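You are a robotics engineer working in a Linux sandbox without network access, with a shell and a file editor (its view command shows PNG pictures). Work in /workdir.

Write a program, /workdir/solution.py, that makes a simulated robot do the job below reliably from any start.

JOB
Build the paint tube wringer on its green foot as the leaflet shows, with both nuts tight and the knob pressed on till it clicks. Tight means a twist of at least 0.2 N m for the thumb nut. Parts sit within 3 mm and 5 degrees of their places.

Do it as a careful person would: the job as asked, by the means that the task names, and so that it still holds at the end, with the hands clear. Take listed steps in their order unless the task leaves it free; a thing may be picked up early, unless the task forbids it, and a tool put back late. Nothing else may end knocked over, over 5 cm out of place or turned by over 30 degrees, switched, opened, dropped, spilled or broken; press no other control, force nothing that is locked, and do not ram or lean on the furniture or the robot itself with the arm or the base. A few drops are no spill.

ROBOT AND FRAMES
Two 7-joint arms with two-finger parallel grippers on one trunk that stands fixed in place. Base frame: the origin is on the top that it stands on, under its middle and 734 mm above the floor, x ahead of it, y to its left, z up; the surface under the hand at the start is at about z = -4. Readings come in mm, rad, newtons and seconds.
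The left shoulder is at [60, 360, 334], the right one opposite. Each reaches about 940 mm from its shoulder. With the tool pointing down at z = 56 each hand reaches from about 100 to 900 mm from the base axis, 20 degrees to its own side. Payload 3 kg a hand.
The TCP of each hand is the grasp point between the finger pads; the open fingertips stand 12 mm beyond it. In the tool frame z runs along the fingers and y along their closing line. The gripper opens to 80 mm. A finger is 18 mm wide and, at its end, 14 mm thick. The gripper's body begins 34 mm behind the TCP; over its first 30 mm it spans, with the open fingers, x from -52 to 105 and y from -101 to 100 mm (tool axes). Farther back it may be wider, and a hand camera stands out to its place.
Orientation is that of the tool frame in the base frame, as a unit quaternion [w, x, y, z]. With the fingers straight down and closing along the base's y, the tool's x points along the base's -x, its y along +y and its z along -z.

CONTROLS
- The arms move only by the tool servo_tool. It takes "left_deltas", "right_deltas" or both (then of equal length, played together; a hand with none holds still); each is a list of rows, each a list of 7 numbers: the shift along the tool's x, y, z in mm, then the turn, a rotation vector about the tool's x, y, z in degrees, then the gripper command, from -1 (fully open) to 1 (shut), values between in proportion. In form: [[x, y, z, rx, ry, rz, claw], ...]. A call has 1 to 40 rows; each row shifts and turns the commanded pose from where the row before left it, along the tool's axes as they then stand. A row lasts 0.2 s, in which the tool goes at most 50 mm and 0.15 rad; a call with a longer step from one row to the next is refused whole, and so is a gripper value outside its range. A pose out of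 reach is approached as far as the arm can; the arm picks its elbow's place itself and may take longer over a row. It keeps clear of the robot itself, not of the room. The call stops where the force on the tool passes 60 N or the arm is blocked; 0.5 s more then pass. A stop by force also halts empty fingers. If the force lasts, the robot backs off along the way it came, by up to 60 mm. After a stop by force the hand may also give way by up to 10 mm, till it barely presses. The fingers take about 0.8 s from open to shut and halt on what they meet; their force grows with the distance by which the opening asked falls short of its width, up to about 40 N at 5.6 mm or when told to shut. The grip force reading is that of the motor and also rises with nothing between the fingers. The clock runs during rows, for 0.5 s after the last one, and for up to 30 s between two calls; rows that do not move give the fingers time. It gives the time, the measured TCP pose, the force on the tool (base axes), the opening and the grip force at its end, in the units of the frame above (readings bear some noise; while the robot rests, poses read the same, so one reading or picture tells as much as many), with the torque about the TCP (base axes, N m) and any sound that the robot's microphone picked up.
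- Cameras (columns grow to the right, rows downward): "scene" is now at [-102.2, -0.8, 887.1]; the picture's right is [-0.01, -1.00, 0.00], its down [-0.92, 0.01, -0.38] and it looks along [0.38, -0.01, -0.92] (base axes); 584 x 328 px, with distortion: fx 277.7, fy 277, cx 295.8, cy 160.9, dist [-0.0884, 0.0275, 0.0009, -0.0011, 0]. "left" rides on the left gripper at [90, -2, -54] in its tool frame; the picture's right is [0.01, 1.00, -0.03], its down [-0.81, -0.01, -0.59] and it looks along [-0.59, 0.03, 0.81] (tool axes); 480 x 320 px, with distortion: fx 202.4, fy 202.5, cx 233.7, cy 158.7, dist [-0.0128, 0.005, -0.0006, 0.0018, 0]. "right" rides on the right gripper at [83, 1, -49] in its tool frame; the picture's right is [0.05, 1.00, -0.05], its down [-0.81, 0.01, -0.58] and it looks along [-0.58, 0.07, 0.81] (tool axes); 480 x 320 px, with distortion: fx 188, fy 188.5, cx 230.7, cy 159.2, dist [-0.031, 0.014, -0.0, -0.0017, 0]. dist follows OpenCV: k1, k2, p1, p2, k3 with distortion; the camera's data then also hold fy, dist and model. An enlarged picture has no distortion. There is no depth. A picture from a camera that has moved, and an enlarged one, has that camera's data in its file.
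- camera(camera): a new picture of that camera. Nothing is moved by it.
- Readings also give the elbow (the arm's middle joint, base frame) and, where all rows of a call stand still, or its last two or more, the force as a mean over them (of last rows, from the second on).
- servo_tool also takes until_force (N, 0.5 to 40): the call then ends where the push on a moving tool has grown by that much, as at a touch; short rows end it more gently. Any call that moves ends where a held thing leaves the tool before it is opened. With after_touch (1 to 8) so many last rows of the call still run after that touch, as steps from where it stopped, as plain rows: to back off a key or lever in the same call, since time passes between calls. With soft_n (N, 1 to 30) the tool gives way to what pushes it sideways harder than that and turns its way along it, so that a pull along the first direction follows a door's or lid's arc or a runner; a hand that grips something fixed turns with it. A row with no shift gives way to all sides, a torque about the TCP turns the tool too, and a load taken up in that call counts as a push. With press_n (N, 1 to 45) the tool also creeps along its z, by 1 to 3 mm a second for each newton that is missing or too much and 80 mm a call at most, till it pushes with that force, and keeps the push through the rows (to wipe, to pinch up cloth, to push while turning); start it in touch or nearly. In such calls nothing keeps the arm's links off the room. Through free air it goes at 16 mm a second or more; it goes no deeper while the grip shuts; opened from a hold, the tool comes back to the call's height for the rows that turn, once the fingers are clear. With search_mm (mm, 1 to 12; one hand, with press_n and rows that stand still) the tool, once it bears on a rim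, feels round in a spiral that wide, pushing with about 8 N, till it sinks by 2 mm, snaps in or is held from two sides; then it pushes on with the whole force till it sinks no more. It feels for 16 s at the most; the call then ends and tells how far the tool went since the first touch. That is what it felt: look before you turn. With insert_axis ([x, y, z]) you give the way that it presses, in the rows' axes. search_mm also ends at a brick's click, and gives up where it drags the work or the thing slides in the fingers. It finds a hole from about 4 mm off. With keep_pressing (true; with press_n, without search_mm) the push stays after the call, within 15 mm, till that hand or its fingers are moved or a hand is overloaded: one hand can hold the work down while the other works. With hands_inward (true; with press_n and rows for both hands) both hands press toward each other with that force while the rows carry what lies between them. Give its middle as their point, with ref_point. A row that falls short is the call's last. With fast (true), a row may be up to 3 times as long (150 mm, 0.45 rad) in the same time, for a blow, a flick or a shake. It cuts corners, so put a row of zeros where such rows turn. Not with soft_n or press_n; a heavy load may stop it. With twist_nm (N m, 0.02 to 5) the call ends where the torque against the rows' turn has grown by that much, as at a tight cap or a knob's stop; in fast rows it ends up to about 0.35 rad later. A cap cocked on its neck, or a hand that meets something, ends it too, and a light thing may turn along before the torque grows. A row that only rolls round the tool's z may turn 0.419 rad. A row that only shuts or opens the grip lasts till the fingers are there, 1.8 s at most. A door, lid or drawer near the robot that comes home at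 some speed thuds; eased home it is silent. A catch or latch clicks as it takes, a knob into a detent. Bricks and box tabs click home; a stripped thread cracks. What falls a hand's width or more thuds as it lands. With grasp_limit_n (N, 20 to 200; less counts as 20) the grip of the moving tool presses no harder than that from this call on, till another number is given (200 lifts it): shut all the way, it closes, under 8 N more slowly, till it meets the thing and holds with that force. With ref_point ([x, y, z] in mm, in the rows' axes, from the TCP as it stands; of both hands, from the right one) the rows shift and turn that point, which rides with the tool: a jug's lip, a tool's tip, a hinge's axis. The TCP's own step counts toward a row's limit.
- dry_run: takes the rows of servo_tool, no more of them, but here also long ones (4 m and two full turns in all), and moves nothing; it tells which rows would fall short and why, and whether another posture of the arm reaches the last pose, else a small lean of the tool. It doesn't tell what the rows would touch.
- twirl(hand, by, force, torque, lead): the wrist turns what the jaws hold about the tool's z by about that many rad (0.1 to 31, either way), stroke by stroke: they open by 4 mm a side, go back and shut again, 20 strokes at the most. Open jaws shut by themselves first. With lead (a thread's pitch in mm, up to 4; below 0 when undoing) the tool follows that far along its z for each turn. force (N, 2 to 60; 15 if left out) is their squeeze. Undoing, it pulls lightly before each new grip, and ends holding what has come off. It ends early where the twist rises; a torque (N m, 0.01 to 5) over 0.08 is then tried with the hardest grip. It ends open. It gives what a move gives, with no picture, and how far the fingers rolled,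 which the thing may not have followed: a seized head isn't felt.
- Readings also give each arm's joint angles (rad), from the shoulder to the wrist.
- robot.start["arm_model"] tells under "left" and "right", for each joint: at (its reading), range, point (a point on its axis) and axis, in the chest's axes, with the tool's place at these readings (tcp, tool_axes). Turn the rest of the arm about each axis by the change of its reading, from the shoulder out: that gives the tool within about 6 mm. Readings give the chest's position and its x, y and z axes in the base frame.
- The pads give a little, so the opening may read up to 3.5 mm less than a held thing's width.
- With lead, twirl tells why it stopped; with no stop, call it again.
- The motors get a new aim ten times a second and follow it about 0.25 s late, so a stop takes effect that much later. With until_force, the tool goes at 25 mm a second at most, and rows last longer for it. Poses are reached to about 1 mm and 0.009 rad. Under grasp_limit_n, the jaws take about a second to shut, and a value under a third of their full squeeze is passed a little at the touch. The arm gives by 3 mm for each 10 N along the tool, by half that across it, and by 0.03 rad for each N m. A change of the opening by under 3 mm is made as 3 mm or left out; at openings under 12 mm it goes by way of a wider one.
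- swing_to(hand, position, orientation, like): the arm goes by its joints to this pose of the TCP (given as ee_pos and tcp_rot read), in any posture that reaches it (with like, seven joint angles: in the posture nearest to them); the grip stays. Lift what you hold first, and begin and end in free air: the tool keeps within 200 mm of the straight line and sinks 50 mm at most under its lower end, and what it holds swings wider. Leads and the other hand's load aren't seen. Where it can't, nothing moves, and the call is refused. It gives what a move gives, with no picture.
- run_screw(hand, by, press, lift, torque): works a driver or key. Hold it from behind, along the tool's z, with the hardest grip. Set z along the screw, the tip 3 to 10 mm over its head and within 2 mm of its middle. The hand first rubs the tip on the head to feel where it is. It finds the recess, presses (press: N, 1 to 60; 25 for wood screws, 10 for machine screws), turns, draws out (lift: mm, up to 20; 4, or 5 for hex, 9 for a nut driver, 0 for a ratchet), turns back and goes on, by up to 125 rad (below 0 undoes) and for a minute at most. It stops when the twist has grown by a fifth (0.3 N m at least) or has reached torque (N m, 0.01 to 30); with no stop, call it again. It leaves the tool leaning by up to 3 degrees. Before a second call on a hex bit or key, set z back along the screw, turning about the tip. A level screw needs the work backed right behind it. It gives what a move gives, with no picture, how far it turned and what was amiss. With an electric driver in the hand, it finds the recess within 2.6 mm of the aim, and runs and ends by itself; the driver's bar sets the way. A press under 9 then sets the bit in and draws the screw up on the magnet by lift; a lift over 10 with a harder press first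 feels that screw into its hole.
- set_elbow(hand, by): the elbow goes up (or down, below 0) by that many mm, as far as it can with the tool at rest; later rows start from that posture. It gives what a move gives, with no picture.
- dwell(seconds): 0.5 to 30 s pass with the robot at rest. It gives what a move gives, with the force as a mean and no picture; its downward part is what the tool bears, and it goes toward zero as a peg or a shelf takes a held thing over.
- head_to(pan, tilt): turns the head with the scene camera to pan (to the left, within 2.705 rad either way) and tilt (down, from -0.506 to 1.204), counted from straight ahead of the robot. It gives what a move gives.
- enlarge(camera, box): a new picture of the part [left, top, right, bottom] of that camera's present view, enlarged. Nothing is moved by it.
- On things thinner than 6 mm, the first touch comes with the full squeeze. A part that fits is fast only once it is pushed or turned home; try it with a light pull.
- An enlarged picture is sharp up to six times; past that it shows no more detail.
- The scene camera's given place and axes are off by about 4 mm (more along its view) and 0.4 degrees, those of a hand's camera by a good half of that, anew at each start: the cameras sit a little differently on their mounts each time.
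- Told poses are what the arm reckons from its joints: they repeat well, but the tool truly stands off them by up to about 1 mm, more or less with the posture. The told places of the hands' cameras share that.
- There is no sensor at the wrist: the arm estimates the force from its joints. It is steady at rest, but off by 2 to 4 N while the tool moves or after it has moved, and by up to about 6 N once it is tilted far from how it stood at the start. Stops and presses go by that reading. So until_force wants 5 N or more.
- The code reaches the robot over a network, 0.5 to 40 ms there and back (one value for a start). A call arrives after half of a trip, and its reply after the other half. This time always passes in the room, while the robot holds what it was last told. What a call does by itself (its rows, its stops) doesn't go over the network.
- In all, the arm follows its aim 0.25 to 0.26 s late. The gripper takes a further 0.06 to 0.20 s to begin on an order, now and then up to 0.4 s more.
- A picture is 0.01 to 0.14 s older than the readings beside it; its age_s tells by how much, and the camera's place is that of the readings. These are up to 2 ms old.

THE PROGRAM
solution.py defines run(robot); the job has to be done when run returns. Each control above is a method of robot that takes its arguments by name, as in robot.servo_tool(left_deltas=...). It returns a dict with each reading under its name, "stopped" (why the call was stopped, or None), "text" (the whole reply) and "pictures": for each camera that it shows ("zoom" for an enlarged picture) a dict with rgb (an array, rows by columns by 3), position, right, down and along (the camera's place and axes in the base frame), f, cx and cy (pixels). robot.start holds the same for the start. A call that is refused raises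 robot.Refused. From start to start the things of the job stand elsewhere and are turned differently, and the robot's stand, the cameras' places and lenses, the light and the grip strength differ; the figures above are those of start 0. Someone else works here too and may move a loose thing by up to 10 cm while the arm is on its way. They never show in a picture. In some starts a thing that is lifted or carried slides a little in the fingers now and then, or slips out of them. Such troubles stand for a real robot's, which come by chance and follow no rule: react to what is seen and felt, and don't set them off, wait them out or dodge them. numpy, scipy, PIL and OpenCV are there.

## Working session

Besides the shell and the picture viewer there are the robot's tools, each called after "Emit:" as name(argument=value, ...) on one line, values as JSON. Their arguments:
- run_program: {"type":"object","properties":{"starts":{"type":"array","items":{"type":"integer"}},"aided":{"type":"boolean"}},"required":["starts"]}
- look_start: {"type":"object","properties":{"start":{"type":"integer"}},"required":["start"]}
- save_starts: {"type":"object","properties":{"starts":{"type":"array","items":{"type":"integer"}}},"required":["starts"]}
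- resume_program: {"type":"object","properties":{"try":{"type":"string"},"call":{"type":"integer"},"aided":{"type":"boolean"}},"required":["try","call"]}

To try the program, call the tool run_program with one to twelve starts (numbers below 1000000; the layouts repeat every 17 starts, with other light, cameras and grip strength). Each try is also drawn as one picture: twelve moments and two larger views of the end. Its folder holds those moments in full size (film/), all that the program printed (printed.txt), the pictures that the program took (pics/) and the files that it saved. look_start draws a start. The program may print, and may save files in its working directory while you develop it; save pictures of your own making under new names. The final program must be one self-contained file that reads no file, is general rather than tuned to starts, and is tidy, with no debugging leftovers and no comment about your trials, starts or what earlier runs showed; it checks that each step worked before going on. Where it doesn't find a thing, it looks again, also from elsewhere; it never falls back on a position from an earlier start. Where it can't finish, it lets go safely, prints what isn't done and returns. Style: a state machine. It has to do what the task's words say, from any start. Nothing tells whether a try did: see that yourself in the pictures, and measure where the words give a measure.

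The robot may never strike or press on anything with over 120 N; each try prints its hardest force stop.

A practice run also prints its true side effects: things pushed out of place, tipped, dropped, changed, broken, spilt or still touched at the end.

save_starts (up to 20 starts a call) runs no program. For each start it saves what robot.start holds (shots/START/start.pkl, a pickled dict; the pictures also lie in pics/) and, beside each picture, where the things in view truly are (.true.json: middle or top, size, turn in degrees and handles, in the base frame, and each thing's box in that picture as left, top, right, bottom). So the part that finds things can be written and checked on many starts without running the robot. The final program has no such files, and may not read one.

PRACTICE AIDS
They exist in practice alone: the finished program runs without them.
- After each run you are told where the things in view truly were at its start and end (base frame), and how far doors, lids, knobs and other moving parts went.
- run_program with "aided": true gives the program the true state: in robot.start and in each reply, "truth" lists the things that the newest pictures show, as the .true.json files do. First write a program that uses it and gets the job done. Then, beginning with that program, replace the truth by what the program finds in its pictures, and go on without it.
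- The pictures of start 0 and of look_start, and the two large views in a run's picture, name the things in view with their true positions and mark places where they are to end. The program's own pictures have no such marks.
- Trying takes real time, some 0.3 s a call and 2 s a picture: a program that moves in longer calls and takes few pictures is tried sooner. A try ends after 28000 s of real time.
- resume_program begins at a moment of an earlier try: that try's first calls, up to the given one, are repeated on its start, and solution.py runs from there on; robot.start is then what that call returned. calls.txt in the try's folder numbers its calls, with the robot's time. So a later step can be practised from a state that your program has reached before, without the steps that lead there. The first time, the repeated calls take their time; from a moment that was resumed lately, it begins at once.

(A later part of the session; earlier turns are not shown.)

View /tmp/s.png

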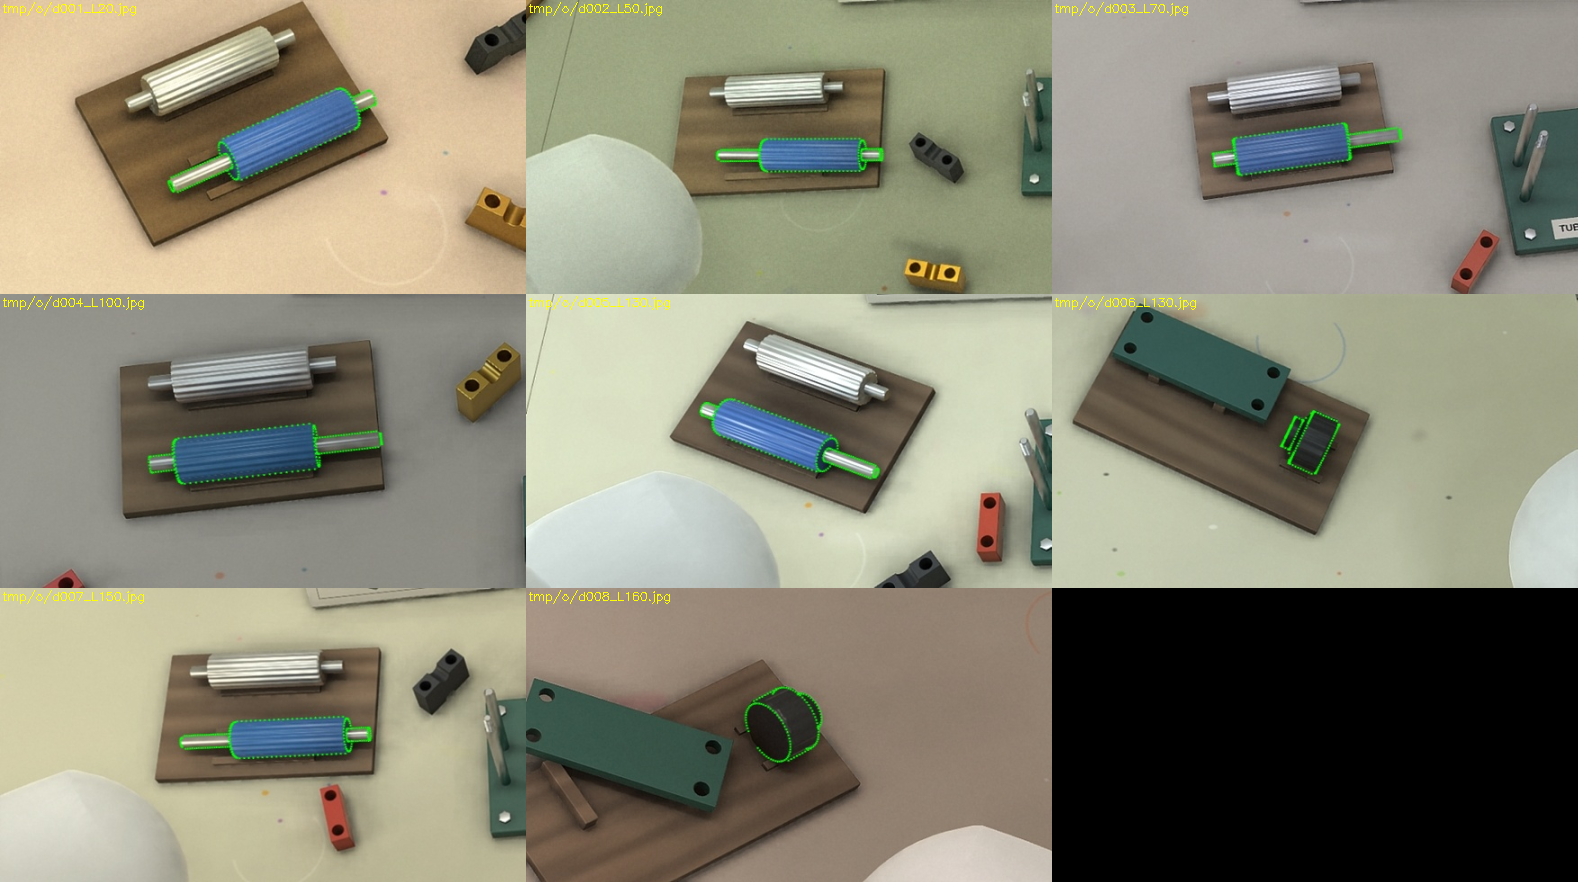

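Emit:
run_program(starts=[13,14,19,2,3,8,20,28,30,31,18,24], aided=true)

```text
start 13: the program ran to its end; ended at 498 s after 422 calls; force stops 0; side effects: none; picture: runs/032_start13/film.png
truly, at the start (base frame, mm): brass saddle middle [160.0, 145.0, 8.0], turned 17.0 degrees; brass saddle middle [427.0, 22.0, 8.0], turned -58.0 degrees; spacer block middle [233.0, 282.0, 8.0], turned 38.0 degrees; spacer block middle [136.0, -202.0, 8.0], turned -113.0 degrees; top block middle [281.0, 229.0, 2.0], turned -88.0 degrees; top block middle [206.0, 108.0, 2.0], turned 16.0 degrees; drive roller middle [351.0, 392.0, 15.0], turned 158.0 degrees; top roller middle [415.0, 380.0, 15.0], turned 158.0 degrees; bridge plate middle [388.0, -160.0, 13.0], turned -118.0 degrees; thumb nut middle [164.0, 27.0, -1.0], turned 99.0 degrees; thumb nut middle [548.0, -244.0, -1.0], turned 100.0 degrees; winding knob middle [317.0, -238.0, 21.0], turned 152.0 degrees; leaflet middle [601.0, 141.0, 130.0], turned -88.0 degrees; roller board middle [385.0, 392.0, -3.0], turned -112.0 degrees; head rail middle [364.0, 691.0, -2.0], turned 2.0 degrees; bridge board middle [347.0, -176.0, 0.0], turned -118.0 degrees
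truly, at the end (base frame, mm): brass saddle middle [315.0, 185.0, 21.0], turned -88.0 degrees; brass saddle middle [320.0, 73.0, 21.0], turned -88.0 degrees; spacer block middle [315.0, 184.0, 53.0], turned -87.0 degrees; spacer block middle [319.0, 74.0, 53.0], turned 92.0 degrees; top block middle [315.0, 184.0, 80.0], turned -88.0 degrees; top block middle [319.0, 74.0, 80.0], turned 92.0 degrees; drive roller middle [318.0, 115.0, 36.0], turned -178.0 degrees; top roller middle [318.0, 128.0, 68.0], turned -178.0 degrees; bridge plate middle [454.0, 47.0, -4.0], turned -61.0 degrees; thumb nut middle [164.0, 27.0, -1.0], turned 99.0 degrees; thumb nut middle [548.0, -244.0, -1.0], turned 100.0 degrees; winding knob middle [307.0, -271.0, 21.0], turned 154.0 degrees
636s 422 calls; [139] the drive roller caught on its way down. | [200] the right spacer block is not fast in its place. | [328] the arm did not go the planned way. | [369] the bridge plate slipped out of the fingers. | [371] the arm did not go the planned way. | [389] the bridge plate needs another grasp. | [399] no hand can get at the bridge plate. x5 | [422] Not done: bridge plate, right thumb nut, left thumb nut, knob

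start 14: the program ran to its end; ended at 820 s after 442 calls; force stops 0; side effects: none; picture: runs/032_start14/film.png
truly, at the start (base frame, mm): brass saddle middle [129.0, 167.0, 9.0], turned -120.0 degrees; brass saddle middle [216.0, 4.0, 9.0], turned -92.0 degrees; spacer block middle [198.0, 429.0, 9.0], turned 141.0 degrees; spacer block middle [280.0, -263.0, 9.0], turned -132.0 degrees; top block middle [383.0, 220.0, 4.0], turned 37.0 degrees; top block middle [270.0, 45.0, 4.0], turned -87.0 degrees; drive roller middle [328.0, -106.0, 15.0], turned 166.0 degrees; top roller middle [387.0, -107.0, 15.0], turned -14.0 degrees; bridge plate middle [330.0, 468.0, 16.0], turned 78.0 degrees; thumb nut middle [125.0, -152.0, 1.0], turned 44.0 degrees; thumb nut middle [132.0, -90.0, 1.0], turned 157.0 degrees; winding knob middle [306.0, 366.0, 23.0], turned -178.0 degrees; leaflet middle [525.0, 208.0, 126.0], turned -90.0 degrees; roller board middle [359.0, -100.0, -1.0], turned -104.0 degrees
truly, at the end (base frame, mm): drive roller middle [269.0, 155.0, 37.0], turned 1.0 degrees; bridge plate middle [268.0, 167.0, 95.0], turned -89.0 degrees; thumb nut middle [252.0, 222.0, 107.0], turned 140.0 degrees; thumb nut middle [285.0, 113.0, 107.0], turned -95.0 degrees; winding knob middle [270.0, 82.0, 37.0], turned 178.0 degrees
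925s 442 calls; [130] the drive roller needs another grasp. | [442] The wringer is built.

start 19: the program ran to its end; ended at 1220 s after 594 calls; force stops 0; side effects: none; picture: runs/032_start19/film.png
truly, at the start (base frame, mm): brass saddle middle [269.0, -284.0, 4.0], turned 151.0 degrees; brass saddle middle [180.0, -293.0, 4.0], turned -136.0 degrees; spacer block middle [389.0, -296.0, 4.0], turned 30.0 degrees; spacer block middle [380.0, -529.0, 4.0], turned 86.0 degrees; top block middle [196.0, -456.0, -1.0], turned 131.0 degrees; top block middle [38.0, -749.0, -1.0], turned -100.0 degrees; drive roller middle [318.0, -148.0, 11.0], turned 25.0 degrees; top roller middle [365.0, -113.0, 11.0], turned 25.0 degrees; bridge plate middle [320.0, -706.0, 11.0], turned -71.0 degrees; thumb nut middle [304.0, -353.0, -3.0], turned 107.0 degrees; thumb nut middle [448.0, -695.0, -3.0], turned 22.0 degrees; winding knob middle [321.0, -815.0, 17.0], turned 123.0 degrees; leaflet middle [592.0, -469.0, 118.0], turned -93.0 degrees; head rail middle [420.0, 43.0, -4.0], turned -29.0 degrees; roller board middle [340.0, -126.0, -4.0], turned -65.0 degrees
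truly, at the end (base frame, mm): brass saddle middle [306.0, -502.0, 15.0], turned 87.0 degrees; brass saddle middle [311.0, -405.0, 15.0], turned -93.0 degrees; spacer block middle [306.0, -502.0, 44.0], turned -93.0 degrees; spacer block middle [311.0, -405.0, 44.0], turned 87.0 degrees; top block middle [306.0, -502.0, 67.0], turned 87.0 degrees; top block middle [311.0, -406.0, 67.0], turned -93.0 degrees; drive roller middle [308.0, -464.0, 29.0], turned 177.0 degrees; top roller middle [308.0, -453.0, 57.0], turned 177.0 degrees; bridge plate middle [308.0, -454.0, 80.0], turned 87.0 degrees; thumb nut middle [297.0, -405.0, 91.0], turned -158.0 degrees; thumb nut middle [320.0, -503.0, 91.0], turned 156.0 degrees; winding knob middle [305.0, -529.0, 29.0], turned -3.0 degrees; easel base middle [379.0, 524.0, 7.0], turned -93.0 degrees
1483s 594 calls;  arm. x2 | [408] the bridge plate has to be taken anew. | [513] there is no free way for the arm. x3 | [536] the hand was stopped on its way. | [540] the left thumb nut is not fast in its place. | [552] there is no free way for the arm. x3 | [555] [555 1357s] approach ASIDE knob [ 321. -815.   17.] right cost 4.1 lean 1 | [555] there is no free way for the arm. | [556] [556 1366s] approach ASIDE knob [ 321. -815.   17.] right cost 6.1 lean 14 | [556] there is no free way for the arm. x2 | [558] [558 1381s] approach ASIDE knob [ 321. -815.   17.] right cost 8.9 lean 29 | [558] there is no free way for the arm. x3 | [561] [561 1409s] approach ASIDE knob [ 321. -815.   17.] right cost 14.2 lean 1 | [561] there is no free way for the arm. | [562] [562 1420s] approach ASIDE knob [ 321. -815.   17.] right cost 16.3 lean 14 | [562] there is no free way for the arm. | [594] The wringer is built.

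start 2: the program ran to its end; ended at 735 s after 576 calls; force stops 0; side effects: none; picture: runs/032_start2/film.png
truly, at the start (base frame, mm): brass saddle middle [269.0, -284.0, 4.0], turned 151.0 degrees; brass saddle middle [180.0, -293.0, 4.0], turned -136.0 degrees; spacer block middle [389.0, -296.0, 4.0], turned 30.0 degrees; spacer block middle [380.0, -529.0, 4.0], turned 86.0 degrees; drive roller middle [318.0, -148.0, 11.0], turned 25.0 degrees; top roller middle [365.0, -113.0, 11.0], turned 25.0 degrees; bridge plate middle [320.0, -706.0, 11.0], turned -71.0 degrees; thumb nut middle [304.0, -353.0, -3.0], turned 107.0 degrees; thumb nut middle [448.0, -695.0, -3.0], turned 22.0 degrees; winding knob middle [321.0, -815.0, 17.0], turned 123.0 degrees; leaflet middle [592.0, -469.0, 118.0], turned -93.0 degrees; head rail middle [420.0, 43.0, -4.0], turned -29.0 degrees; roller board middle [340.0, -126.0, -4.0], turned -65.0 degrees
truly, at the end (base frame, mm): brass saddle middle [306.0, -502.0, 15.0], turned 87.0 degrees; brass saddle middle [311.0, -406.0, 15.0], turned -93.0 degrees; spacer block middle [306.0, -503.0, 44.0], turned -93.0 degrees; spacer block middle [311.0, -406.0, 44.0], turned 87.0 degrees; top block middle [311.0, -406.0, 67.0], turned -93.0 degrees; top block middle [306.0, -502.0, 67.0], turned -93.0 degrees; drive roller middle [308.0, -465.0, 29.0], turned -3.0 degrees; top roller middle [308.0, -454.0, 58.0], turned 177.0 degrees; bridge plate middle [422.0, -514.0, -6.0], turned -122.0 degrees; thumb nut middle [448.0, -695.0, -3.0], turned 22.0 degrees; winding knob middle [321.0, -815.0, 17.0], turned 123.0 degrees; easel base middle [379.0, 524.0, 7.0], turned -93.0 degrees
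974s 576 calls; [75] [75 138s] approach ASIDE top block [ 194. -455.   -2.] right cost 6.3 lean 30 | [136] the hand was stopped on its way. | [147] the brass saddle needs another grasp. | [346] the arm did not go the planned way. | [361] [361 766s] approach ASIDE bridge plate [ 318. -706.   10.] right cost 2.6 lean 0 | [377] the bridge plate slipped out of the fingers. x2 | [427] there is no free way for the arm. x3 | [433] the bridge plate has to be taken anew. | [457] the bridge plate slipped out of the fingers. x2 | [508] the bridge plate has moved. | [519] the bridge plate is not where it was. | [546] the bridge plate has to be taken anew. | [549] the bridge plate slipped out of the fingers. | [566] no hand can get at the bridge plate. | [574] the bridge plate needs another grasp. | [576] Not done: bridge plate, right thumb nut, left thumb nut, knob

start 3: the program ran to its end; ended at 896 s after 714 calls; force stops 0; side effects: none; picture: runs/032_start3/film.png
truly, at the start (base frame, mm): brass saddle middle [276.0, -212.0, 10.0], turned 147.0 degrees; brass saddle middle [147.0, -75.0, 10.0], turned -119.0 degrees; spacer block middle [429.0, -281.0, 10.0], turned -110.0 degrees; spacer block middle [233.0, -603.0, 10.0], turned 74.0 degrees; top block middle [520.0, -482.0, 4.0], turned 13.0 degrees; top block middle [184.0, -32.0, 4.0], turned 106.0 degrees; drive roller middle [397.0, -143.0, 17.0], turned 37.0 degrees; top roller middle [455.0, -146.0, 17.0], turned 165.0 degrees; bridge plate middle [432.0, -499.0, 15.0], turned 98.0 degrees; thumb nut middle [533.0, -705.0, 1.0], turned 159.0 degrees; thumb nut middle [338.0, -460.0, 9.0], turned 98.0 degrees; winding knob middle [342.0, -594.0, 23.0], turned 160.0 degrees; leaflet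 middle [628.0, -259.0, 118.0], turned -85.0 degrees; roller board middle [428.0, -139.0, 0.0], turned -105.0 degrees; bridge board middle [370.0, -522.0, 2.0], turned -110.0 degrees
truly, at the end (base frame, mm): brass saddle middle [348.0, -378.0, 22.0], turned 94.0 degrees; brass saddle middle [340.0, -269.0, 22.0], turned -86.0 degrees; spacer block middle [341.0, -269.0, 54.0], turned -86.0 degrees; spacer block middle [348.0, -378.0, 54.0], turned 94.0 degrees; top block middle [340.0, -268.0, 81.0], turned -86.0 degrees; top block middle [348.0, -378.0, 81.0], turned 95.0 degrees; drive roller middle [345.0, -335.0, 38.0], turned -176.0 degrees; top roller middle [344.0, -324.0, 70.0], turned -176.0 degrees; bridge plate middle [345.0, -323.0, 96.0], turned -86.0 degrees; thumb nut middle [325.0, -270.0, 113.0], turned 168.0 degrees; winding knob middle [341.0, -594.0, 23.0], turned 160.0 degrees; easel base middle [292.0, 656.0, 11.0], turned -86.0 degrees
1085s 714 calls; [110] the arm did not go the planned way. | [165] no hand can get at the drive roller. | [313] the top block has moved. | [364] the right top block is not fast in its place. | [455] the arm did not go the planned way. x3 | [474] the bridge plate has to be taken anew. | [598] the arm did not go the planned way. x16 | [714] Not done: left thumb nut, knob

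start 8: the program ran to its end; ended at 652 s after 464 calls; force stops 0; side effects: none; picture: runs/032_start8/film.png
truly, at the start (base frame, mm): brass saddle middle [146.0, 22.0, 12.0], turned 86.0 degrees; brass saddle middle [110.0, 130.0, 12.0], turned 143.0 degrees; spacer block middle [468.0, 67.0, 12.0], turned -144.0 degrees; spacer block middle [231.0, -141.0, 12.0], turned -138.0 degrees; top block middle [425.0, -70.0, 7.0], turned -57.0 degrees; top block middle [161.0, -214.0, 7.0], turned 116.0 degrees; drive roller middle [296.0, 177.0, 18.0], turned 149.0 degrees; top roller middle [353.0, 157.0, 18.0], turned -31.0 degrees; bridge plate middle [340.0, -304.0, 19.0], turned 118.0 degrees; thumb nut middle [328.0, -122.0, 5.0], turned -97.0 degrees; thumb nut middle [519.0, -353.0, 5.0], turned 43.0 degrees; winding knob middle [333.0, -400.0, 25.0], turned -157.0 degrees; leaflet middle [613.0, -17.0, 129.0], turned -94.0 degrees
truly, at the end (base frame, mm): brass saddle middle [332.0, 50.0, 23.0], turned 86.0 degrees; brass saddle middle [326.0, -47.0, 23.0], turned 86.0 degrees; spacer block middle [327.0, -47.0, 51.0], turned 86.0 degrees; spacer block middle [333.0, 50.0, 51.0], turned -94.0 degrees; top block middle [327.0, -47.0, 75.0], turned -94.0 degrees; top block middle [333.0, 49.0, 75.0], turned 86.0 degrees; drive roller middle [329.0, -10.0, 37.0], turned 176.0 degrees; top roller middle [330.0, 1.0, 65.0], turned -3.0 degrees; bridge plate middle [330.0, 1.0, 88.0], turned -94.0 degrees; thumb nut middle [341.0, -47.0, 98.0], turned 47.0 degrees; thumb nut middle [554.0, -241.0, 5.0], turned 97.0 degrees; winding knob middle [334.0, -400.0, 25.0], turned -157.0 degrees; steel cup middle [341.0, 536.0, 13.0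], turned -147.0 degrees; steel cup middle [350.0, 611.0, 13.0], turned -150.0 degrees
733s 464 calls; [299] the right top block is not fast in its place. | [436] the thumb nut is not where it was. | [451] the thumb nut slipped out of the fingers. | [460] no hand can get at the thumb nut. x5 | [464] Not done: left thumb nut, knob

start 20: the program ran to its end; ended at 870 s after 475 calls; force stops 0; side effects: none; picture: runs/032_start20/film.png
truly, at the start (base frame, mm): brass saddle middle [276.0, -212.0, 10.0], turned 147.0 degrees; brass saddle middle [147.0, -75.0, 10.0], turned -119.0 degrees; spacer block middle [429.0, -281.0, 10.0], turned -110.0 degrees; top block middle [520.0, -482.0, 4.0], turned 13.0 degrees; top block middle [184.0, -32.0, 4.0], turned 106.0 degrees; drive roller middle [397.0, -143.0, 17.0], turned 37.0 degrees; top roller middle [455.0, -146.0, 17.0], turned 165.0 degrees; bridge plate middle [432.0, -499.0, 15.0], turned 98.0 degrees; thumb nut middle [533.0, -705.0, 1.0], turned 159.0 degrees; thumb nut middle [338.0, -460.0, 9.0], turned 98.0 degrees; winding knob middle [342.0, -594.0, 23.0], turned 160.0 degrees; bridge board middle [370.0, -522.0, 2.0], turned -110.0 degrees; leaflet middle [628.0, -259.0, 118.0], turned -85.0 degrees; roller board middle [428.0, -139.0, 0.0], turned -105.0 degrees
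truly, at the end (base frame, mm): brass saddle middle [341.0, -269.0, 22.0], turned 94.0 degrees; spacer block middle [341.0, -269.0, 54.0], turned -86.0 degrees; top block middle [340.0, -268.0, 81.0], turned 94.0 degrees; drive roller middle [346.0, -335.0, 38.0], turned -176.0 degrees; bridge plate middle [345.0, -323.0, 95.0], turned -86.0 degrees; thumb nut middle [325.0, -270.0, 107.0], turned 49.0 degrees; winding knob middle [351.0, -409.0, 38.0], turned 4.0 degrees; easel base middle [292.0, 656.0, 11.0], turned -86.0 degrees
1053s 475 calls; [380] [380 790s] approach ASIDE thumb nut [ 339. -460.    9.] right cost 1.5 lean 15 | [475] The wringer is built.

start 28: the program ran to its end; ended at 858 s after 479 calls; force stops 0; side effects: none; picture: runs/032_start28/film.png
truly, at the start (base frame, mm): brass saddle middle [179.0, -41.0, 9.0], turned 152.0 degrees; brass saddle middle [395.0, -99.0, 9.0], turned 96.0 degrees; spacer block middle [200.0, 240.0, 9.0], turned 0.0 degrees; spacer block middle [170.0, -216.0, 9.0], turned -30.0 degrees; top block middle [326.0, 319.0, 4.0], turned 103.0 degrees; drive roller middle [308.0, 140.0, 15.0], turned -165.0 degrees; top roller middle [364.0, 167.0, 15.0], turned -165.0 degrees; bridge plate middle [442.0, -290.0, 14.0], turned -112.0 degrees; thumb nut middle [455.0, 23.0, 1.0], turned -132.0 degrees; thumb nut middle [460.0, -45.0, 1.0], turned -144.0 degrees; winding knob middle [369.0, -384.0, 23.0], turned -22.0 degrees; leaflet middle [622.0, 14.0, 135.0], turned -87.0 degrees; bridge board middle [400.0, -313.0, 1.0], turned -112.0 degrees; roller board middle [333.0, 159.0, -2.0], turned -75.0 degrees
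truly, at the end (base frame, mm): drive roller middle [350.0, -34.0, 38.0], turned -176.0 degrees; bridge plate middle [350.0, -22.0, 97.0], turned -86.0 degrees; thumb nut middle [370.0, -76.0, 108.0], turned -34.0 degrees; thumb nut middle [328.0, 33.0, 108.0], turned 43.0 degrees; winding knob middle [356.0, -108.0, 38.0], turned 4.0 degrees; head rail middle [375.0, 542.0, -1.0], turned 5.0 degrees
993s 479 calls; [124] the brass saddle slipped out of the fingers. | [192] the spacer block needs another grasp. x2 | [238] the hand was stopped on its way. | [286] the top block needs another grasp. | [479] The wringer is built.

start 30: the program ran to its end; ended at 1157 s after 629 calls; force stops 0; side effects: none; picture: runs/032_start30/film.png
truly, at the start (base frame, mm): brass saddle middle [160.0, 145.0, 8.0], turned 17.0 degrees; brass saddle middle [427.0, 22.0, 8.0], turned -58.0 degrees; spacer block middle [233.0, 282.0, 8.0], turned 38.0 degrees; spacer block middle [136.0, -202.0, 8.0], turned -113.0 degrees; top block middle [281.0, 229.0, 2.0], turned -88.0 degrees; top block middle [206.0, 108.0, 2.0], turned 16.0 degrees; drive roller middle [351.0, 392.0, 15.0], turned 158.0 degrees; top roller middle [415.0, 380.0, 15.0], turned 158.0 degrees; bridge plate middle [388.0, -160.0, 13.0], turned -118.0 degrees; thumb nut middle [164.0, 27.0, -1.0], turned 99.0 degrees; thumb nut middle [548.0, -244.0, -1.0], turned 100.0 degrees; winding knob middle [317.0, -238.0, 21.0], turned 152.0 degrees; leaflet middle [601.0, 141.0, 130.0], turned -88.0 degrees; roller board middle [385.0, 392.0, -3.0], turned -112.0 degrees; bridge board middle [347.0, -176.0, 0.0], turned -118.0 degrees; head rail middle [364.0, 691.0, -2.0], turned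 2.0 degrees
truly, at the end (base frame, mm): brass saddle middle [320.0, 74.0, 21.0], turned -88.0 degrees; top block middle [314.0, 185.0, 80.0], turned 92.0 degrees; drive roller middle [318.0, 117.0, 36.0], turned -178.0 degrees; top roller middle [317.0, 129.0, 68.0], turned -178.0 degrees; bridge plate middle [317.0, 129.0, 95.0], turned -88.0 degrees; thumb nut middle [335.0, 74.0, 106.0], turned 115.0 degrees; thumb nut middle [299.0, 184.0, 106.0], turned -122.0 degrees; winding knob middle [321.0, 43.0, 36.0], turned 3.0 degrees
1197s 629 calls; [274] the arm did not go the planned way. | [286] the top block slipped out of the fingers. | [329] the left top block caught on its way down. x4 | [377] the top block has to be taken anew. | [535] the arm did not go the planned way. x5 | [582] [582 1119s] approach ASIDE knob [ 318. -235.   24.] left cost 4.7 lean 1 | [629] The wringer is built.

start 31: the program ran to its end; ended at 802 s after 436 calls; force stops 0; side effects: none; picture: runs/032_start31/film.png
truly, at the start (base frame, mm): brass saddle middle [129.0, 167.0, 9.0], turned -120.0 degrees; brass saddle middle [216.0, 4.0, 9.0], turned -92.0 degrees; spacer block middle [280.0, -263.0, 9.0], turned -132.0 degrees; top block middle [383.0, 220.0, 4.0], turned 37.0 degrees; top block middle [270.0, 45.0, 4.0], turned -87.0 degrees; drive roller middle [328.0, -106.0, 15.0], turned 166.0 degrees; top roller middle [387.0, -107.0, 15.0], turned -14.0 degrees; bridge plate middle [330.0, 468.0, 16.0], turned 78.0 degrees; thumb nut middle [125.0, -152.0, 1.0], turned 44.0 degrees; thumb nut middle [132.0, -90.0, 1.0], turned 157.0 degrees; winding knob middle [306.0, 366.0, 23.0], turned -178.0 degrees; leaflet middle [525.0, 208.0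, 126.0], turned -90.0 degrees; roller board middle [359.0, -100.0, -1.0], turned -104.0 degrees
truly, at the end (base frame, mm): brass saddle middle [270.0, 112.0, 22.0], turned -89.0 degrees; spacer block middle [269.0, 113.0, 54.0], turned -89.0 degrees; top block middle [268.0, 222.0, 80.0], turned 91.0 degrees; drive roller middle [269.0, 155.0, 37.0], turned 1.0 degrees; top roller middle [269.0, 167.0, 69.0], turned -179.0 degrees; bridge plate middle [268.0, 168.0, 95.0], turned -89.0 degrees; thumb nut middle [252.0, 222.0, 107.0], turned 143.0 degrees; thumb nut middle [285.0, 113.0, 107.0], turned -69.0 degrees; winding knob middle [270.0, 82.0, 37.0], turned 1.0 degrees
935s 436 calls; [179] the spacer block needs another grasp. | [436] The wringer is built.

start 18: the program ran to its end; ended at 855 s after 507 calls; force stops 0; side effects: none; picture: runs/032_start18/film.png
truly, at the start (base frame, mm): brass saddle middle [236.0, 290.0, 14.0], turned 144.0 degrees; brass saddle middle [405.0, -61.0, 14.0], turned 96.0 degrees; spacer block middle [389.0, 49.0, 14.0], turned 150.0 degrees; spacer block middle [221.0, -177.0, 14.0], turned -134.0 degrees; top block middle [219.0, 72.0, 9.0], turned -74.0 degrees; top block middle [138.0, -149.0, 9.0], turned -63.0 degrees; drive roller middle [360.0, 169.0, 20.0], turned -155.0 degrees; top roller middle [407.0, 205.0, 20.0], turned 25.0 degrees; bridge plate middle [474.0, -306.0, 22.0], turned -137.0 degrees; thumb nut middle [215.0, -293.0, 6.0], turned 154.0 degrees; winding knob middle [428.0, -416.0, 28.0], turned -166.0 degrees; roller board middle [381.0, 193.0, 3.0], turned -65.0 degrees; leaflet middle [595.0, -51.0, 125.0], turned -84.0 degrees; bridge board middle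 [422.0, -352.0, 8.0], turned -85.0 degrees; head rail middle [357.0, 430.0, 4.0], turned 26.0 degrees
truly, at the end (base frame, mm): brass saddle middle [307.0, -25.0, 27.0], turned -84.0 degrees; brass saddle middle [319.0, -135.0, 27.0], turned -84.0 degrees; spacer block middle [308.0, -26.0, 59.0], turned 95.0 degrees; spacer block middle [319.0, -135.0, 59.0], turned -84.0 degrees; top block middle [318.0, -135.0, 85.0], turned -84.0 degrees; drive roller middle [314.0, -92.0, 43.0], turned -174.0 degrees; top roller middle [314.0, -81.0, 74.0], turned -174.0 degrees; bridge plate middle [313.0, -81.0, 100.0], turned -84.0 degrees; thumb nut middle [335.0, -133.0, 112.0], turned 33.0 degrees; thumb nut middle [291.0, -27.0, 112.0], turned 157.0 degrees; winding knob middle [321.0, -166.0, 43.0], turned 6.0 degrees; clamp bar middle [354.0, 673.0, 12.0], turned -53.0 degrees; ledge middle [237.0, 661.0, 14.0], turned -84.0 degrees
962s 507 calls; [114] the arm did not go the planned way. x3 | [507] The wringer is built.

start 24: the program ran to its end; ended at 794 s after 438 calls; force stops 0; side effects: none; picture: runs/032_start24/film.png
truly, at the start (base frame, mm): brass saddle middle [405.0, -308.0, 10.0], turned -122.0 degrees; brass saddle middle [260.0, -405.0, 10.0], turned -78.0 degrees; spacer block middle [194.0, 43.0, 10.0], turned 35.0 degrees; spacer block middle [534.0, -469.0, 10.0], turned 168.0 degrees; top block middle [258.0, -102.0, 4.0], turned -123.0 degrees; drive roller middle [358.0, 33.0, 16.0], turned -172.0 degrees; top roller middle [414.0, 52.0, 16.0], turned -172.0 degrees; bridge plate middle [455.0, -451.0, 16.0], turned -80.0 degrees; thumb nut middle [198.0, -91.0, 1.0], turned 90.0 degrees; thumb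 nut middle [333.0, -341.0, 1.0], turned 112.0 degrees; winding knob middle [446.0, -567.0, 24.0], turned 10.0 degrees; leaflet middle [614.0, -153.0, 119.0], turned -87.0 degrees; bridge board middle [434.0, -493.0, 3.0], turned -80.0 degrees
truly, at the end (base frame, mm): brass saddle middle [343.0, -254.0, 23.0], turned -84.0 degrees; brass saddle middle [330.0, -143.0, 23.0], turned 97.0 degrees; spacer block middle [343.0, -253.0, 55.0], turned -84.0 degrees; spacer block middle [331.0, -143.0, 55.0], turned -84.0 degrees; drive roller middle [338.0, -210.0, 38.0], turned -174.0 degrees; bridge plate middle [337.0, -198.0, 97.0], turned 96.0 degrees; thumb nut middle [359.0, -251.0, 109.0], turned 150.0 degrees; thumb nut middle [315.0, -145.0, 109.0], turned -123.0 degrees; winding knob middle [345.0, -284.0, 38.0], turned 6.0 degrees; clamp bar middle [352.0, 553.0, 9.0], turned -84.0 degrees; ledge middle [257.0, 543.0, 10.0], turned -84.0 degrees
861s 438 calls; [438] The wringer is built.
```

```bash
cd /workdir; cp -r src src_032; for s in 13 2 3 30 18; do echo == $s; grep -B6 "did not go the planned" runs/032_start$s/log.txt | grep -v "^--" | cut -c1-260 | head -44; done
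```

```text
== 13
   REFUSED swing_to it found no way there; nothing moved
   from [ 0.67  0.7   0.71  1.63 -0.52  1.3  -2.5 ] to [ 0.74  0.83  0.66  1.51 -0.57  1.31 -2.83] [279. 243. 124.]
   REFUSED swing_to it found no way there; nothing moved
   from [ 0.67  0.7   0.71  1.63 -0.52  1.3  -2.5 ] to [ 0.7   0.76  0.69  1.57 -0.54  1.31 -2.66] [277. 235. 149.]
   REFUSED swing_to it found no way there; nothing moved
   from [ 0.68  0.74  0.71  1.6  -0.54  1.31 -2.57] to [ 0.7   0.76  0.69  1.57 -0.54  1.31 -2.66] [277. 235. 149.]
Hitch: the arm did not go the planned way.
   STOP swing_to stopped (right hand): the held thing left the tool; the commanded pose is now the measured one
    heard: thud
Hitch: the bridge plate slipped out of the fingers.
[369 586s] recover
[370 587s] survey
   STOP swing_to stopped (right hand): the held thing left the tool; the commanded pose is now the measured one
Hitch: the arm did not go the planned way.
== 2
   REFUSED swing_to it found no way there; nothing moved
   from [ 0.77  0.99  0.64  1.28 -0.55  0.8  -0.18] to [ 0.8   1.07  0.68  1.2  -0.63  0.82 -0.14] [ 311. -405.  135.]
   REFUSED swing_to it found no way there; nothing moved
   from [ 0.78  1.03  0.66  1.23 -0.6   0.81 -0.16] to [ 0.8   1.07  0.68  1.2  -0.63  0.82 -0.14] [ 311. -405.  135.]
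   REFUSED swing_to it found no way there; nothing moved
   from [ 0.78  1.03  0.66  1.23 -0.6   0.81 -0.16] to [ 0.79  1.05  0.67  1.22 -0.61  0.82 -0.15] [ 315. -401.  138.]
Hitch: the arm did not go the planned way.
== 3
   REFUSED swing_to it found no way there; nothing moved
   from [ 0.91  0.7   0.4   1.71 -0.36  0.81  0.87] to [ 0.83  0.85  0.6   1.43 -0.52  1.02  0.97] [ 275. -332.  149.]
   REFUSED swing_to it found no way there; nothing moved
   from [ 0.91  0.7   0.4   1.71 -0.36  0.81  0.87] to [ 0.87  0.77  0.5   1.57 -0.44  0.92  0.92] [ 263. -309.  128.]
   REFUSED swing_to it found no way there; nothing moved
   from [ 0.89  0.73  0.45  1.64 -0.4   0.86  0.9 ] to [ 0.87  0.77  0.5   1.57 -0.44  0.92  0.92] [ 263. -309.  128.]
Hitch: the arm did not go the planned way.
   REFUSED swing_to it found no way there; nothing moved
   from [ 0.36 -0.39 -0.63  2.86 -0.54  0.63  0.14] to [ 1.06 -0.9  -1.25  2.98 -1.15  0.96 -0.76] [ 344. -324.  151.]
   REFUSED swing_to it found no way there; nothing moved
   from [ 0.67 -0.62 -0.9   2.92 -0.8   0.77 -0.34] to [ 1.06 -0.9  -1.25  2.98 -1.15  0.96 -0.76] [ 344. -324.  151.]
   REFUSED swing_to it found no way there; nothing moved
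   from [ 0.83 -0.72 -1.04  2.96 -0.93  0.83 -0.58] to [ 1.06 -0.9  -1.25  2.98 -1.15  0.96 -0.76] [ 344. -324.  151.]
Hitch: the arm did not go the planned way.
   REFUSED swing_to it found no way there; nothing moved
   from [ 0.94 -0.97 -1.15  2.95 -1.09  1.05 -0.53] to [ 1.12 -1.32 -1.34  2.92 -1.32  1.38 -0.42] [ 359. -353.  171.]
   REFUSED swing_to it found no way there; nothing moved
   from [ 1.   -1.07 -1.22  2.94 -1.17  1.15 -0.49] to [ 1.12 -1.32 -1.34  2.92 -1.32  1.38 -0.42] [ 359. -353.  171.]
   REFUSED swing_to it found no way there; nothing moved
   from [ 1.   -1.07 -1.22  2.94 -1.17  1.15 -0.49] to [ 1.06 -1.2  -1.28  2.93 -1.24  1.27 -0.46] [ 358. -355.  177.]
Hitch: the arm did not go the planned way.
   REFUSED swing_to it found no way there; nothing moved
   from [ 1.02 -1.13 -1.01  2.84 -0.95  1.32 -0.72] to [ 1.17 -1.22 -1.39  2.96 -1.33  1.26 -0.67] [ 344. -324.  151.]
   REFUSED swing_to it found no way there; nothing moved
   from [ 1.06 -1.11 -1.17  2.91 -1.1   1.23 -0.72] to [ 1.17 -1.22 -1.39  2.96 -1.33  1.26 -0.67] [ 344. -324.  151.]
   REFUSED swing_to it found no way there; nothing moved
   from [ 1.06 -1.11 -1.17  2.91 -1.1   1.23 -0.72] to [ 1.11 -1.16 -1.28  2.93 -1.21  1.24 -0.69] [ 353. -337.  174.]
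Hitch: the arm did not go the planned way.
   REFUSED swing_to it found no way there; nothing moved
   from [ 0.77 -0.78 -0.62  2.95 -0.58  1.05 -3.02] to [ 1.33 -1.23 -1.35  2.98 -1.3   1.27 -3.02] [ 324. -270.  156.]
   REFUSED swing_to it found no way there; nothing moved
   from [ 1.03 -0.98 -0.96  2.97 -0.92  1.13 -3.03] to [ 1.33 -1.23 -1.35  2.98 -1.3   1.27 -3.02] [ 324. -270.  156.]
   REFUSED swing_to it found no way there; nothing moved
   from [ 1.16 -1.06 -1.14  2.98 -1.08  1.16 -3.05] to [ 1.33 -1.23 -1.35  2.98 -1.3   1.27 -3.02] [ 324. -270.  156.]
Hitch: the arm did not go the planned way.
   REFUSED swing_to it found no way there; nothing moved
   from [ 1.41 -1.49 -1.06  2.88 -1.05  1.61 -3.  ] to [ 1.4  -1.49 -1.24  2.93 -1.24  1.57 -2.99] [ 329. -272.  201.]
   REFUSED swing_to it found no way there; nothing moved
   from [ 1.38 -1.43 -1.14  2.91 -1.11  1.53 -3.02] to [ 1.4  -1.49 -1.24  2.93 -1.24  1.57 -2.99] [ 329. -272.  201.]
   REFUSED swing_to it found no way there; nothing moved
   from [ 1.36 -1.4  -1.18  2.92 -1.15  1.49 -3.03] to [ 1.4  -1.49 -1.24  2.93 -1.24  1.57 -2.99] [ 329. -272.  201.]
Hitch: the arm did not go the planned way.
   REFUSED swing_to it found no way there; nothing moved
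   from [ 1.36 -1.4  -1.17  2.92 -1.15  1.49 -3.03] to [ 1.35 -1.34 -1.27  2.95 -1.23  1.4  -2.5 ] [ 329. -270.  184.]
== 30
   REFUSED swing_to it found no way there; nothing moved
   from [ 0.6   0.8   0.85  1.57 -0.63  1.39 -2.44] to [ 0.67  0.93  0.81  1.45 -0.69  1.42 -2.78] [275. 248. 123.]
   REFUSED swing_to it found no way there; nothing moved
   from [ 0.6   0.8   0.85  1.57 -0.63  1.39 -2.44] to [ 0.63  0.87  0.83  1.51 -0.66  1.4  -2.61] [271. 241. 147.]
   REFUSED swing_to it found no way there; nothing moved
   from [ 0.61  0.84  0.85  1.54 -0.65  1.4  -2.52] to [ 0.63  0.87  0.83  1.51 -0.66  1.4  -2.61] [271. 241. 147.]
Hitch: the arm did not go the planned way.
   REFUSED swing_to it found no way there; nothing moved
   from [ 0.71  0.83  0.69  1.73 -1.03  1.44 -0.6 ] to [ 0.61  1.24  1.1   1.31 -1.25  1.75 -0.28] [ 315. -242.   91.]
   REFUSED swing_to it found no way there; nothing moved
   from [ 0.71  0.83  0.69  1.73 -1.03  1.44 -0.6 ] to [ 0.66  1.03  0.9   1.52 -1.14  1.59 -0.44] [ 297. -216.   85.]
   REFUSED swing_to it found no way there; nothing moved
   from [ 0.71  0.91  0.76  1.63 -1.06  1.49 -0.53] to [ 0.66  1.03  0.9   1.52 -1.14  1.59 -0.44] [ 297. -216.   85.]
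Hitch: the arm did not go the planned way.
   REFUSED swing_to it found no way there; nothing moved
   from [ 0.93 -0.39 -0.92  2.87  1.64  0.51 -0.05] to [ 1.49 -0.27 -1.24  2.99  2.17  0.19  0.1 ] [ 300. -271.   82.]
   REFUSED swing_to it found no way there; nothing moved
   from [ 1.16 -0.31 -1.03  2.93  1.91  0.37  0.04] to [ 1.49 -0.27 -1.24  2.99  2.17  0.19  0.1 ] [ 300. -271.   82.]
   REFUSED swing_to it found no way there; nothing moved
   from [ 1.25 -0.26 -1.04  2.96  2.03  0.31  0.1 ] to [ 1.49 -0.27 -1.24  2.99  2.17  0.19  0.1 ] [ 300. -271.   82.]
Hitch: the arm did not go the planned way.
   REFUSED swing_to it found no way there; nothing moved
   from [ 0.29  0.61  0.81  1.64 -0.84  1.66 -2.72] to [ 0.57  1.09  1.14  1.34 -1.13  1.75 -3.46] [ 312. -248.  170.]
   REFUSED swing_to it found no way there; nothing moved
   from [ 0.45  0.83  0.94  1.49 -0.96  1.69 -3.1 ] to [ 0.57  1.09  1.14  1.34 -1.13  1.75 -3.46] [ 312. -248.  170.]
   REFUSED swing_to it found no way there; nothing moved
   from [ 0.53  0.94  1.    1.42 -1.02  1.71 -3.29] to [ 0.57  1.09  1.14  1.34 -1.13  1.75 -3.46] [ 312. -248.  170.]
Hitch: the arm did not go the planned way.
   REFUSED swing_to it found no way there; nothing moved
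   from [ 0.91 -0.42 -0.96  2.86  1.66  0.52 -2.5 ] to [ 1.51 -0.34 -1.35  2.98  2.2   0.15 -3.17] [ 296. -279.   81.]
   REFUSED swing_to it found no way there; nothing moved
   from [ 1.12 -0.33 -1.06  2.93  1.92  0.39 -2.8 ] to [ 1.51 -0.34 -1.35  2.98  2.2   0.15 -3.17] [ 296. -279.   81.]
   REFUSED swing_to it found no way there; nothing moved
   from [ 1.27 -0.32 -1.16  2.96  2.04  0.29 -2.95] to [ 1.51 -0.34 -1.35  2.98  2.2   0.15 -3.17] [ 296. -279.   81.]
Hitch: the arm did not go the planned way.
   REFUSED swing_to it found no way there; nothing moved
   from [ 0.63  0.75  0.56  1.51 -0.76  1.5  -0.4 ] to [ 0.79  0.98  0.68  1.37 -0.88  1.52 -0.38] [ 318. -235.   91.]
   REFUSED swing_to it found no way there; nothing moved
   from [ 0.74  0.85  0.57  1.44 -0.79  1.49 -0.4 ] to [ 0.79  0.98  0.68  1.37 -0.88  1.52 -0.38] [ 318. -235.   91.]
   REFUSED swing_to it found no way there; nothing moved
   from [ 0.8   0.9   0.58  1.41 -0.8   1.48 -0.41] to [ 0.79  0.98  0.68  1.37 -0.88  1.52 -0.38] [ 318. -235.   91.]
Hitch: the arm did not go the planned way.
== 18
   REFUSED swing_to it found no way there; nothing moved
   from [ 0.52  0.52  0.65  1.77 -0.5   1.07 -0.81] to [ 0.66  0.72  0.78  1.67 -0.58  1.   -0.86] [237. 291. 179.]
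   REFUSED swing_to it found no way there; nothing moved
   from [ 0.61  0.6   0.69  1.73 -0.52  1.03 -0.84] to [ 0.66  0.72  0.78  1.67 -0.58  1.   -0.86] [237. 291. 179.]
   REFUSED swing_to it found no way there; nothing moved
   from [ 0.65  0.64  0.71  1.7  -0.53  1.01 -0.86] to [ 0.66  0.72  0.78  1.67 -0.58  1.   -0.86] [237. 291. 179.]
Hitch: the arm did not go the planned way.
   REFUSED swing_to it found no way there; nothing moved
   from [-1.64 -0.19  1.32  2.93 -2.26 -0.42 -2.23] to [-1.7   0.36  1.15  2.9  -2.5  -0.04 -2.68] [ 297. -340.   83.]
   REFUSED swing_to it found no way there; nothing moved
   from [-1.64 -0.19  1.32  2.93 -2.26 -0.42 -2.23] to [-1.67  0.08  1.24  2.91 -2.38 -0.23 -2.45] [ 279. -339.   99.]
   REFUSED swing_to it found no way there; nothing moved
   from [-1.64 -0.19  1.32  2.93 -2.26 -0.42 -2.23] to [-1.65 -0.05  1.28  2.92 -2.32 -0.32 -2.34] [ 271. -337.  105.]
Hitch: the arm did not go the planned way.
   REFUSED swing_to it found no way there; nothing moved
   from [-1.64 -0.18  1.32  2.93 -2.26 -0.42 -2.23] to [-1.75  0.41  1.14  2.91 -2.45 -0.01 -2.8 ] [ 300. -341.   81.]
   REFUSED swing_to it found no way there; nothing moved
   from [-1.64 -0.18  1.32  2.93 -2.26 -0.42 -2.23] to [-1.69  0.11  1.23  2.92 -2.35 -0.21 -2.51] [ 281. -340.   98.]
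   REFUSED swing_to it found no way there; nothing moved
   from [-1.64 -0.18  1.32  2.93 -2.26 -0.42 -2.23] to [-1.66 -0.04  1.27  2.92 -2.31 -0.32 -2.37] [ 272. -338.  104.]
Hitch: the arm did not go the planned way.
```

```bash
cd /workdir; cat src/e_arm.py; grep -h REFUSED runs/032_*/log.txt | cut -c1-250 | sed 's/[0-9.]\+/N/g' | sort | uniq -c
```

```text
# ---------------------------------------------------------------------------------------- the arms

def spins(axis, angles):
    """Rotation matrices about one axis."""
    cross = np.cross(np.eye(3), axis)
    angles = np.asarray(angles)[..., None, None]
    return np.eye(3) + np.sin(angles) * cross + (1 - np.cos(angles)) * (cross @ cross)


def angle_about(axis, source, target):
    """The turn about the axis that brings source nearest to target."""
    return np.arctan2(np.cross(source, target) @ axis,
                      (source * target).sum(-1) - (source @ axis) * (target @ axis))


def two_angles(outer, inner, source, target, branch):
    """The turns about two axes at right angles that bring source to target, or NaN."""
    a, b = target @ outer, source @ inner
    rest = (target * target).sum(-1) - a * a - b * b
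    between = (a[..., None] * outer + b[..., None] * inner
               + (branch * np.sqrt(np.where(rest < 0, np.nan, rest)))[..., None] * np.cross(outer, inner))
    return angle_about(outer, between, target), angle_about(inner, source, between)


def balls(a, b, radius, count):
    """A row of balls from a to b, each as x, y, z, radius."""
    return np.column_stack([np.linspace(a, b, count), np.full(count, radius)])


class Arm:
    """One arm's kinematics. A posture is its seven joint angles; methods take arrays of postures."""

    def __init__(self, model, chest, side):
        self.rest, self.limits = np.array(model["at"]), np.array(model["range"])
        self.points = apply(chest, model["point"])
        self.axes = unit(np.array(model["axis"]) @ chest[:3, :3].T)
        self.rest_tool = chest @ frame(np.transpose(model["tool_axes"]), model["tcp"])
        shoulder, _, upper, elbow, wrist, _, flange = self.points
        fore = self.axes[4] * np.sign((wrist - elbow) @ self.axes[4])
        hinge, down = -side * self.axes[5], self.rest_tool[:3, 2]
        self.shoulder = shoulder
        self.links = [
            (1, balls(shoulder - 65 * self.axes[1], shoulder + 65 * self.axes[1], 64, 3)),
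            (2, balls(0.75 * shoulder + 0.25 * upper, 0.2 * shoulder + 0.8 * upper, 64, 4)),
            (3, balls(elbow - 55 * self.axes[3], elbow + 55 * self.axes[3], 60, 3)),
            (4, balls(wrist - 320 * fore, wrist - 200 * fore, 60, 3)),
            (4, balls(wrist - 160 * fore + 50 * hinge, wrist + 78 * hinge, 52, 4)),
            (5, balls(wrist + 5 * hinge, flange - 112 * down, 55, 3)),
            (6, balls(flange - 142 * down, flange - 37 * down, 47, 4))]

    def motions(self, postures):
        """How each link is moved from where it rests."""
        motion, result = np.eye(4), []
        for axis, point, angles in zip(self.axes, self.points, (postures - self.rest).T):
            step = np.tile(np.eye(4), (len(postures), 1, 1))
            step[:, :3, :3] = spins(axis, angles)
            step[:, :3, 3] = point - step[:, :3, :3] @ point
            motion = motion @ step
            result.append(motion)
        return result

    def tool(self, postures):
        return self.motions(postures)[-1] @ self.rest_tool

    def balls(self, postures):
        motions = self.motions(postures)
        return np.concatenate([moved_balls(motions[link], row) for link, row in self.links], 1)

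    def postures(self, pose, margin=0.05):
        """Postures that put the tool at the pose, the most comfortable first."""
        last, wrist_branch, shoulder_branch = (grid.ravel() for grid in np.meshgrid(
            np.linspace(*self.limits[6], 120) - self.rest[6], (-1, 1), (-1, 1)))
        axes, (shoulder, _, _, elbow, wrist, _, flange) = self.axes, self.points
        whole = pose @ inverse(self.rest_tool)
        six = whole[:3, :3] @ spins(axes[6], -last)
        span = apply(whole, flange) + six @ (wrist - flange) - shoulder
        upper, fore = np.linalg.norm(shoulder - elbow), np.linalg.norm(wrist - elbow)
        cosine = (upper ** 2 + fore ** 2 - (span ** 2).sum(1)) / (2 * upper * fore)
        fold = angle_about(axes[3], wrist - elbow, shoulder - elbow)
        fourth = fold - np.sign(fold) * np.arccos(np.where(np.abs(cosine) > 1, np.nan, cosine))
        fifth, sixth = two_angles(axes[4], axes[5], -np.einsum("nji,nj->ni", six, span),
                                  spins(axes[3], -fourth) @ (shoulder - elbow) + elbow - wrist, wrist_branch)
        three = six @ spins(axes[5], -sixth) @ spins(axes[4], -fifth) @ spins(axes[3], -fourth)
        first, second = two_angles(axes[0], axes[1], axes[2], three @ axes[2], shoulder_branch)
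        third = angle_about(axes[2], axes[1], spins(axes[1], -second) @ spins(axes[0], -first) @ three @ axes[1])
        low, high = self.limits.T
        found = np.column_stack([first, second, third, fourth, fifth, sixth, last]) + self.rest
        found = low + (found[np.isfinite(found).all(1)] - low) % (2 * math.pi)
        found = found[((found > low + margin) & (found < high - margin)).all(1)]
        return found[np.argsort(self.strain(found))]

    def strain(self, postures):
        """Grows with a twisted arm, a wrist that is turned over, and joints near their stops."""
        room = np.minimum(postures - self.limits[:, 0], self.limits[:, 1] - postures)
        turned_over = np.maximum(np.abs(postures[:, 4]) - 1.2, 0) * (postures[:, 5] < 0.6)
        return (postures ** 2 @ (0.15, 0, 0.4, 0, 0.25, 0, 0) + 7 * turned_over
                + 12 * (np.maximum(0.35 - room, 0) ** 2).sum(1))


def moved_balls(poses, row):
    """The balls at each of the poses."""
    middles = np.einsum("nij,kj->nki", poses[:, :3, :3], row[:, :3]) + poses[:, None, :3, 3]
    return np.concatenate([middles, np.broadcast_to(row[:, 3:], (len(poses), len(row), 1))], 2)

    149    REFUSED swing_to it found no way there; nothing moved
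```

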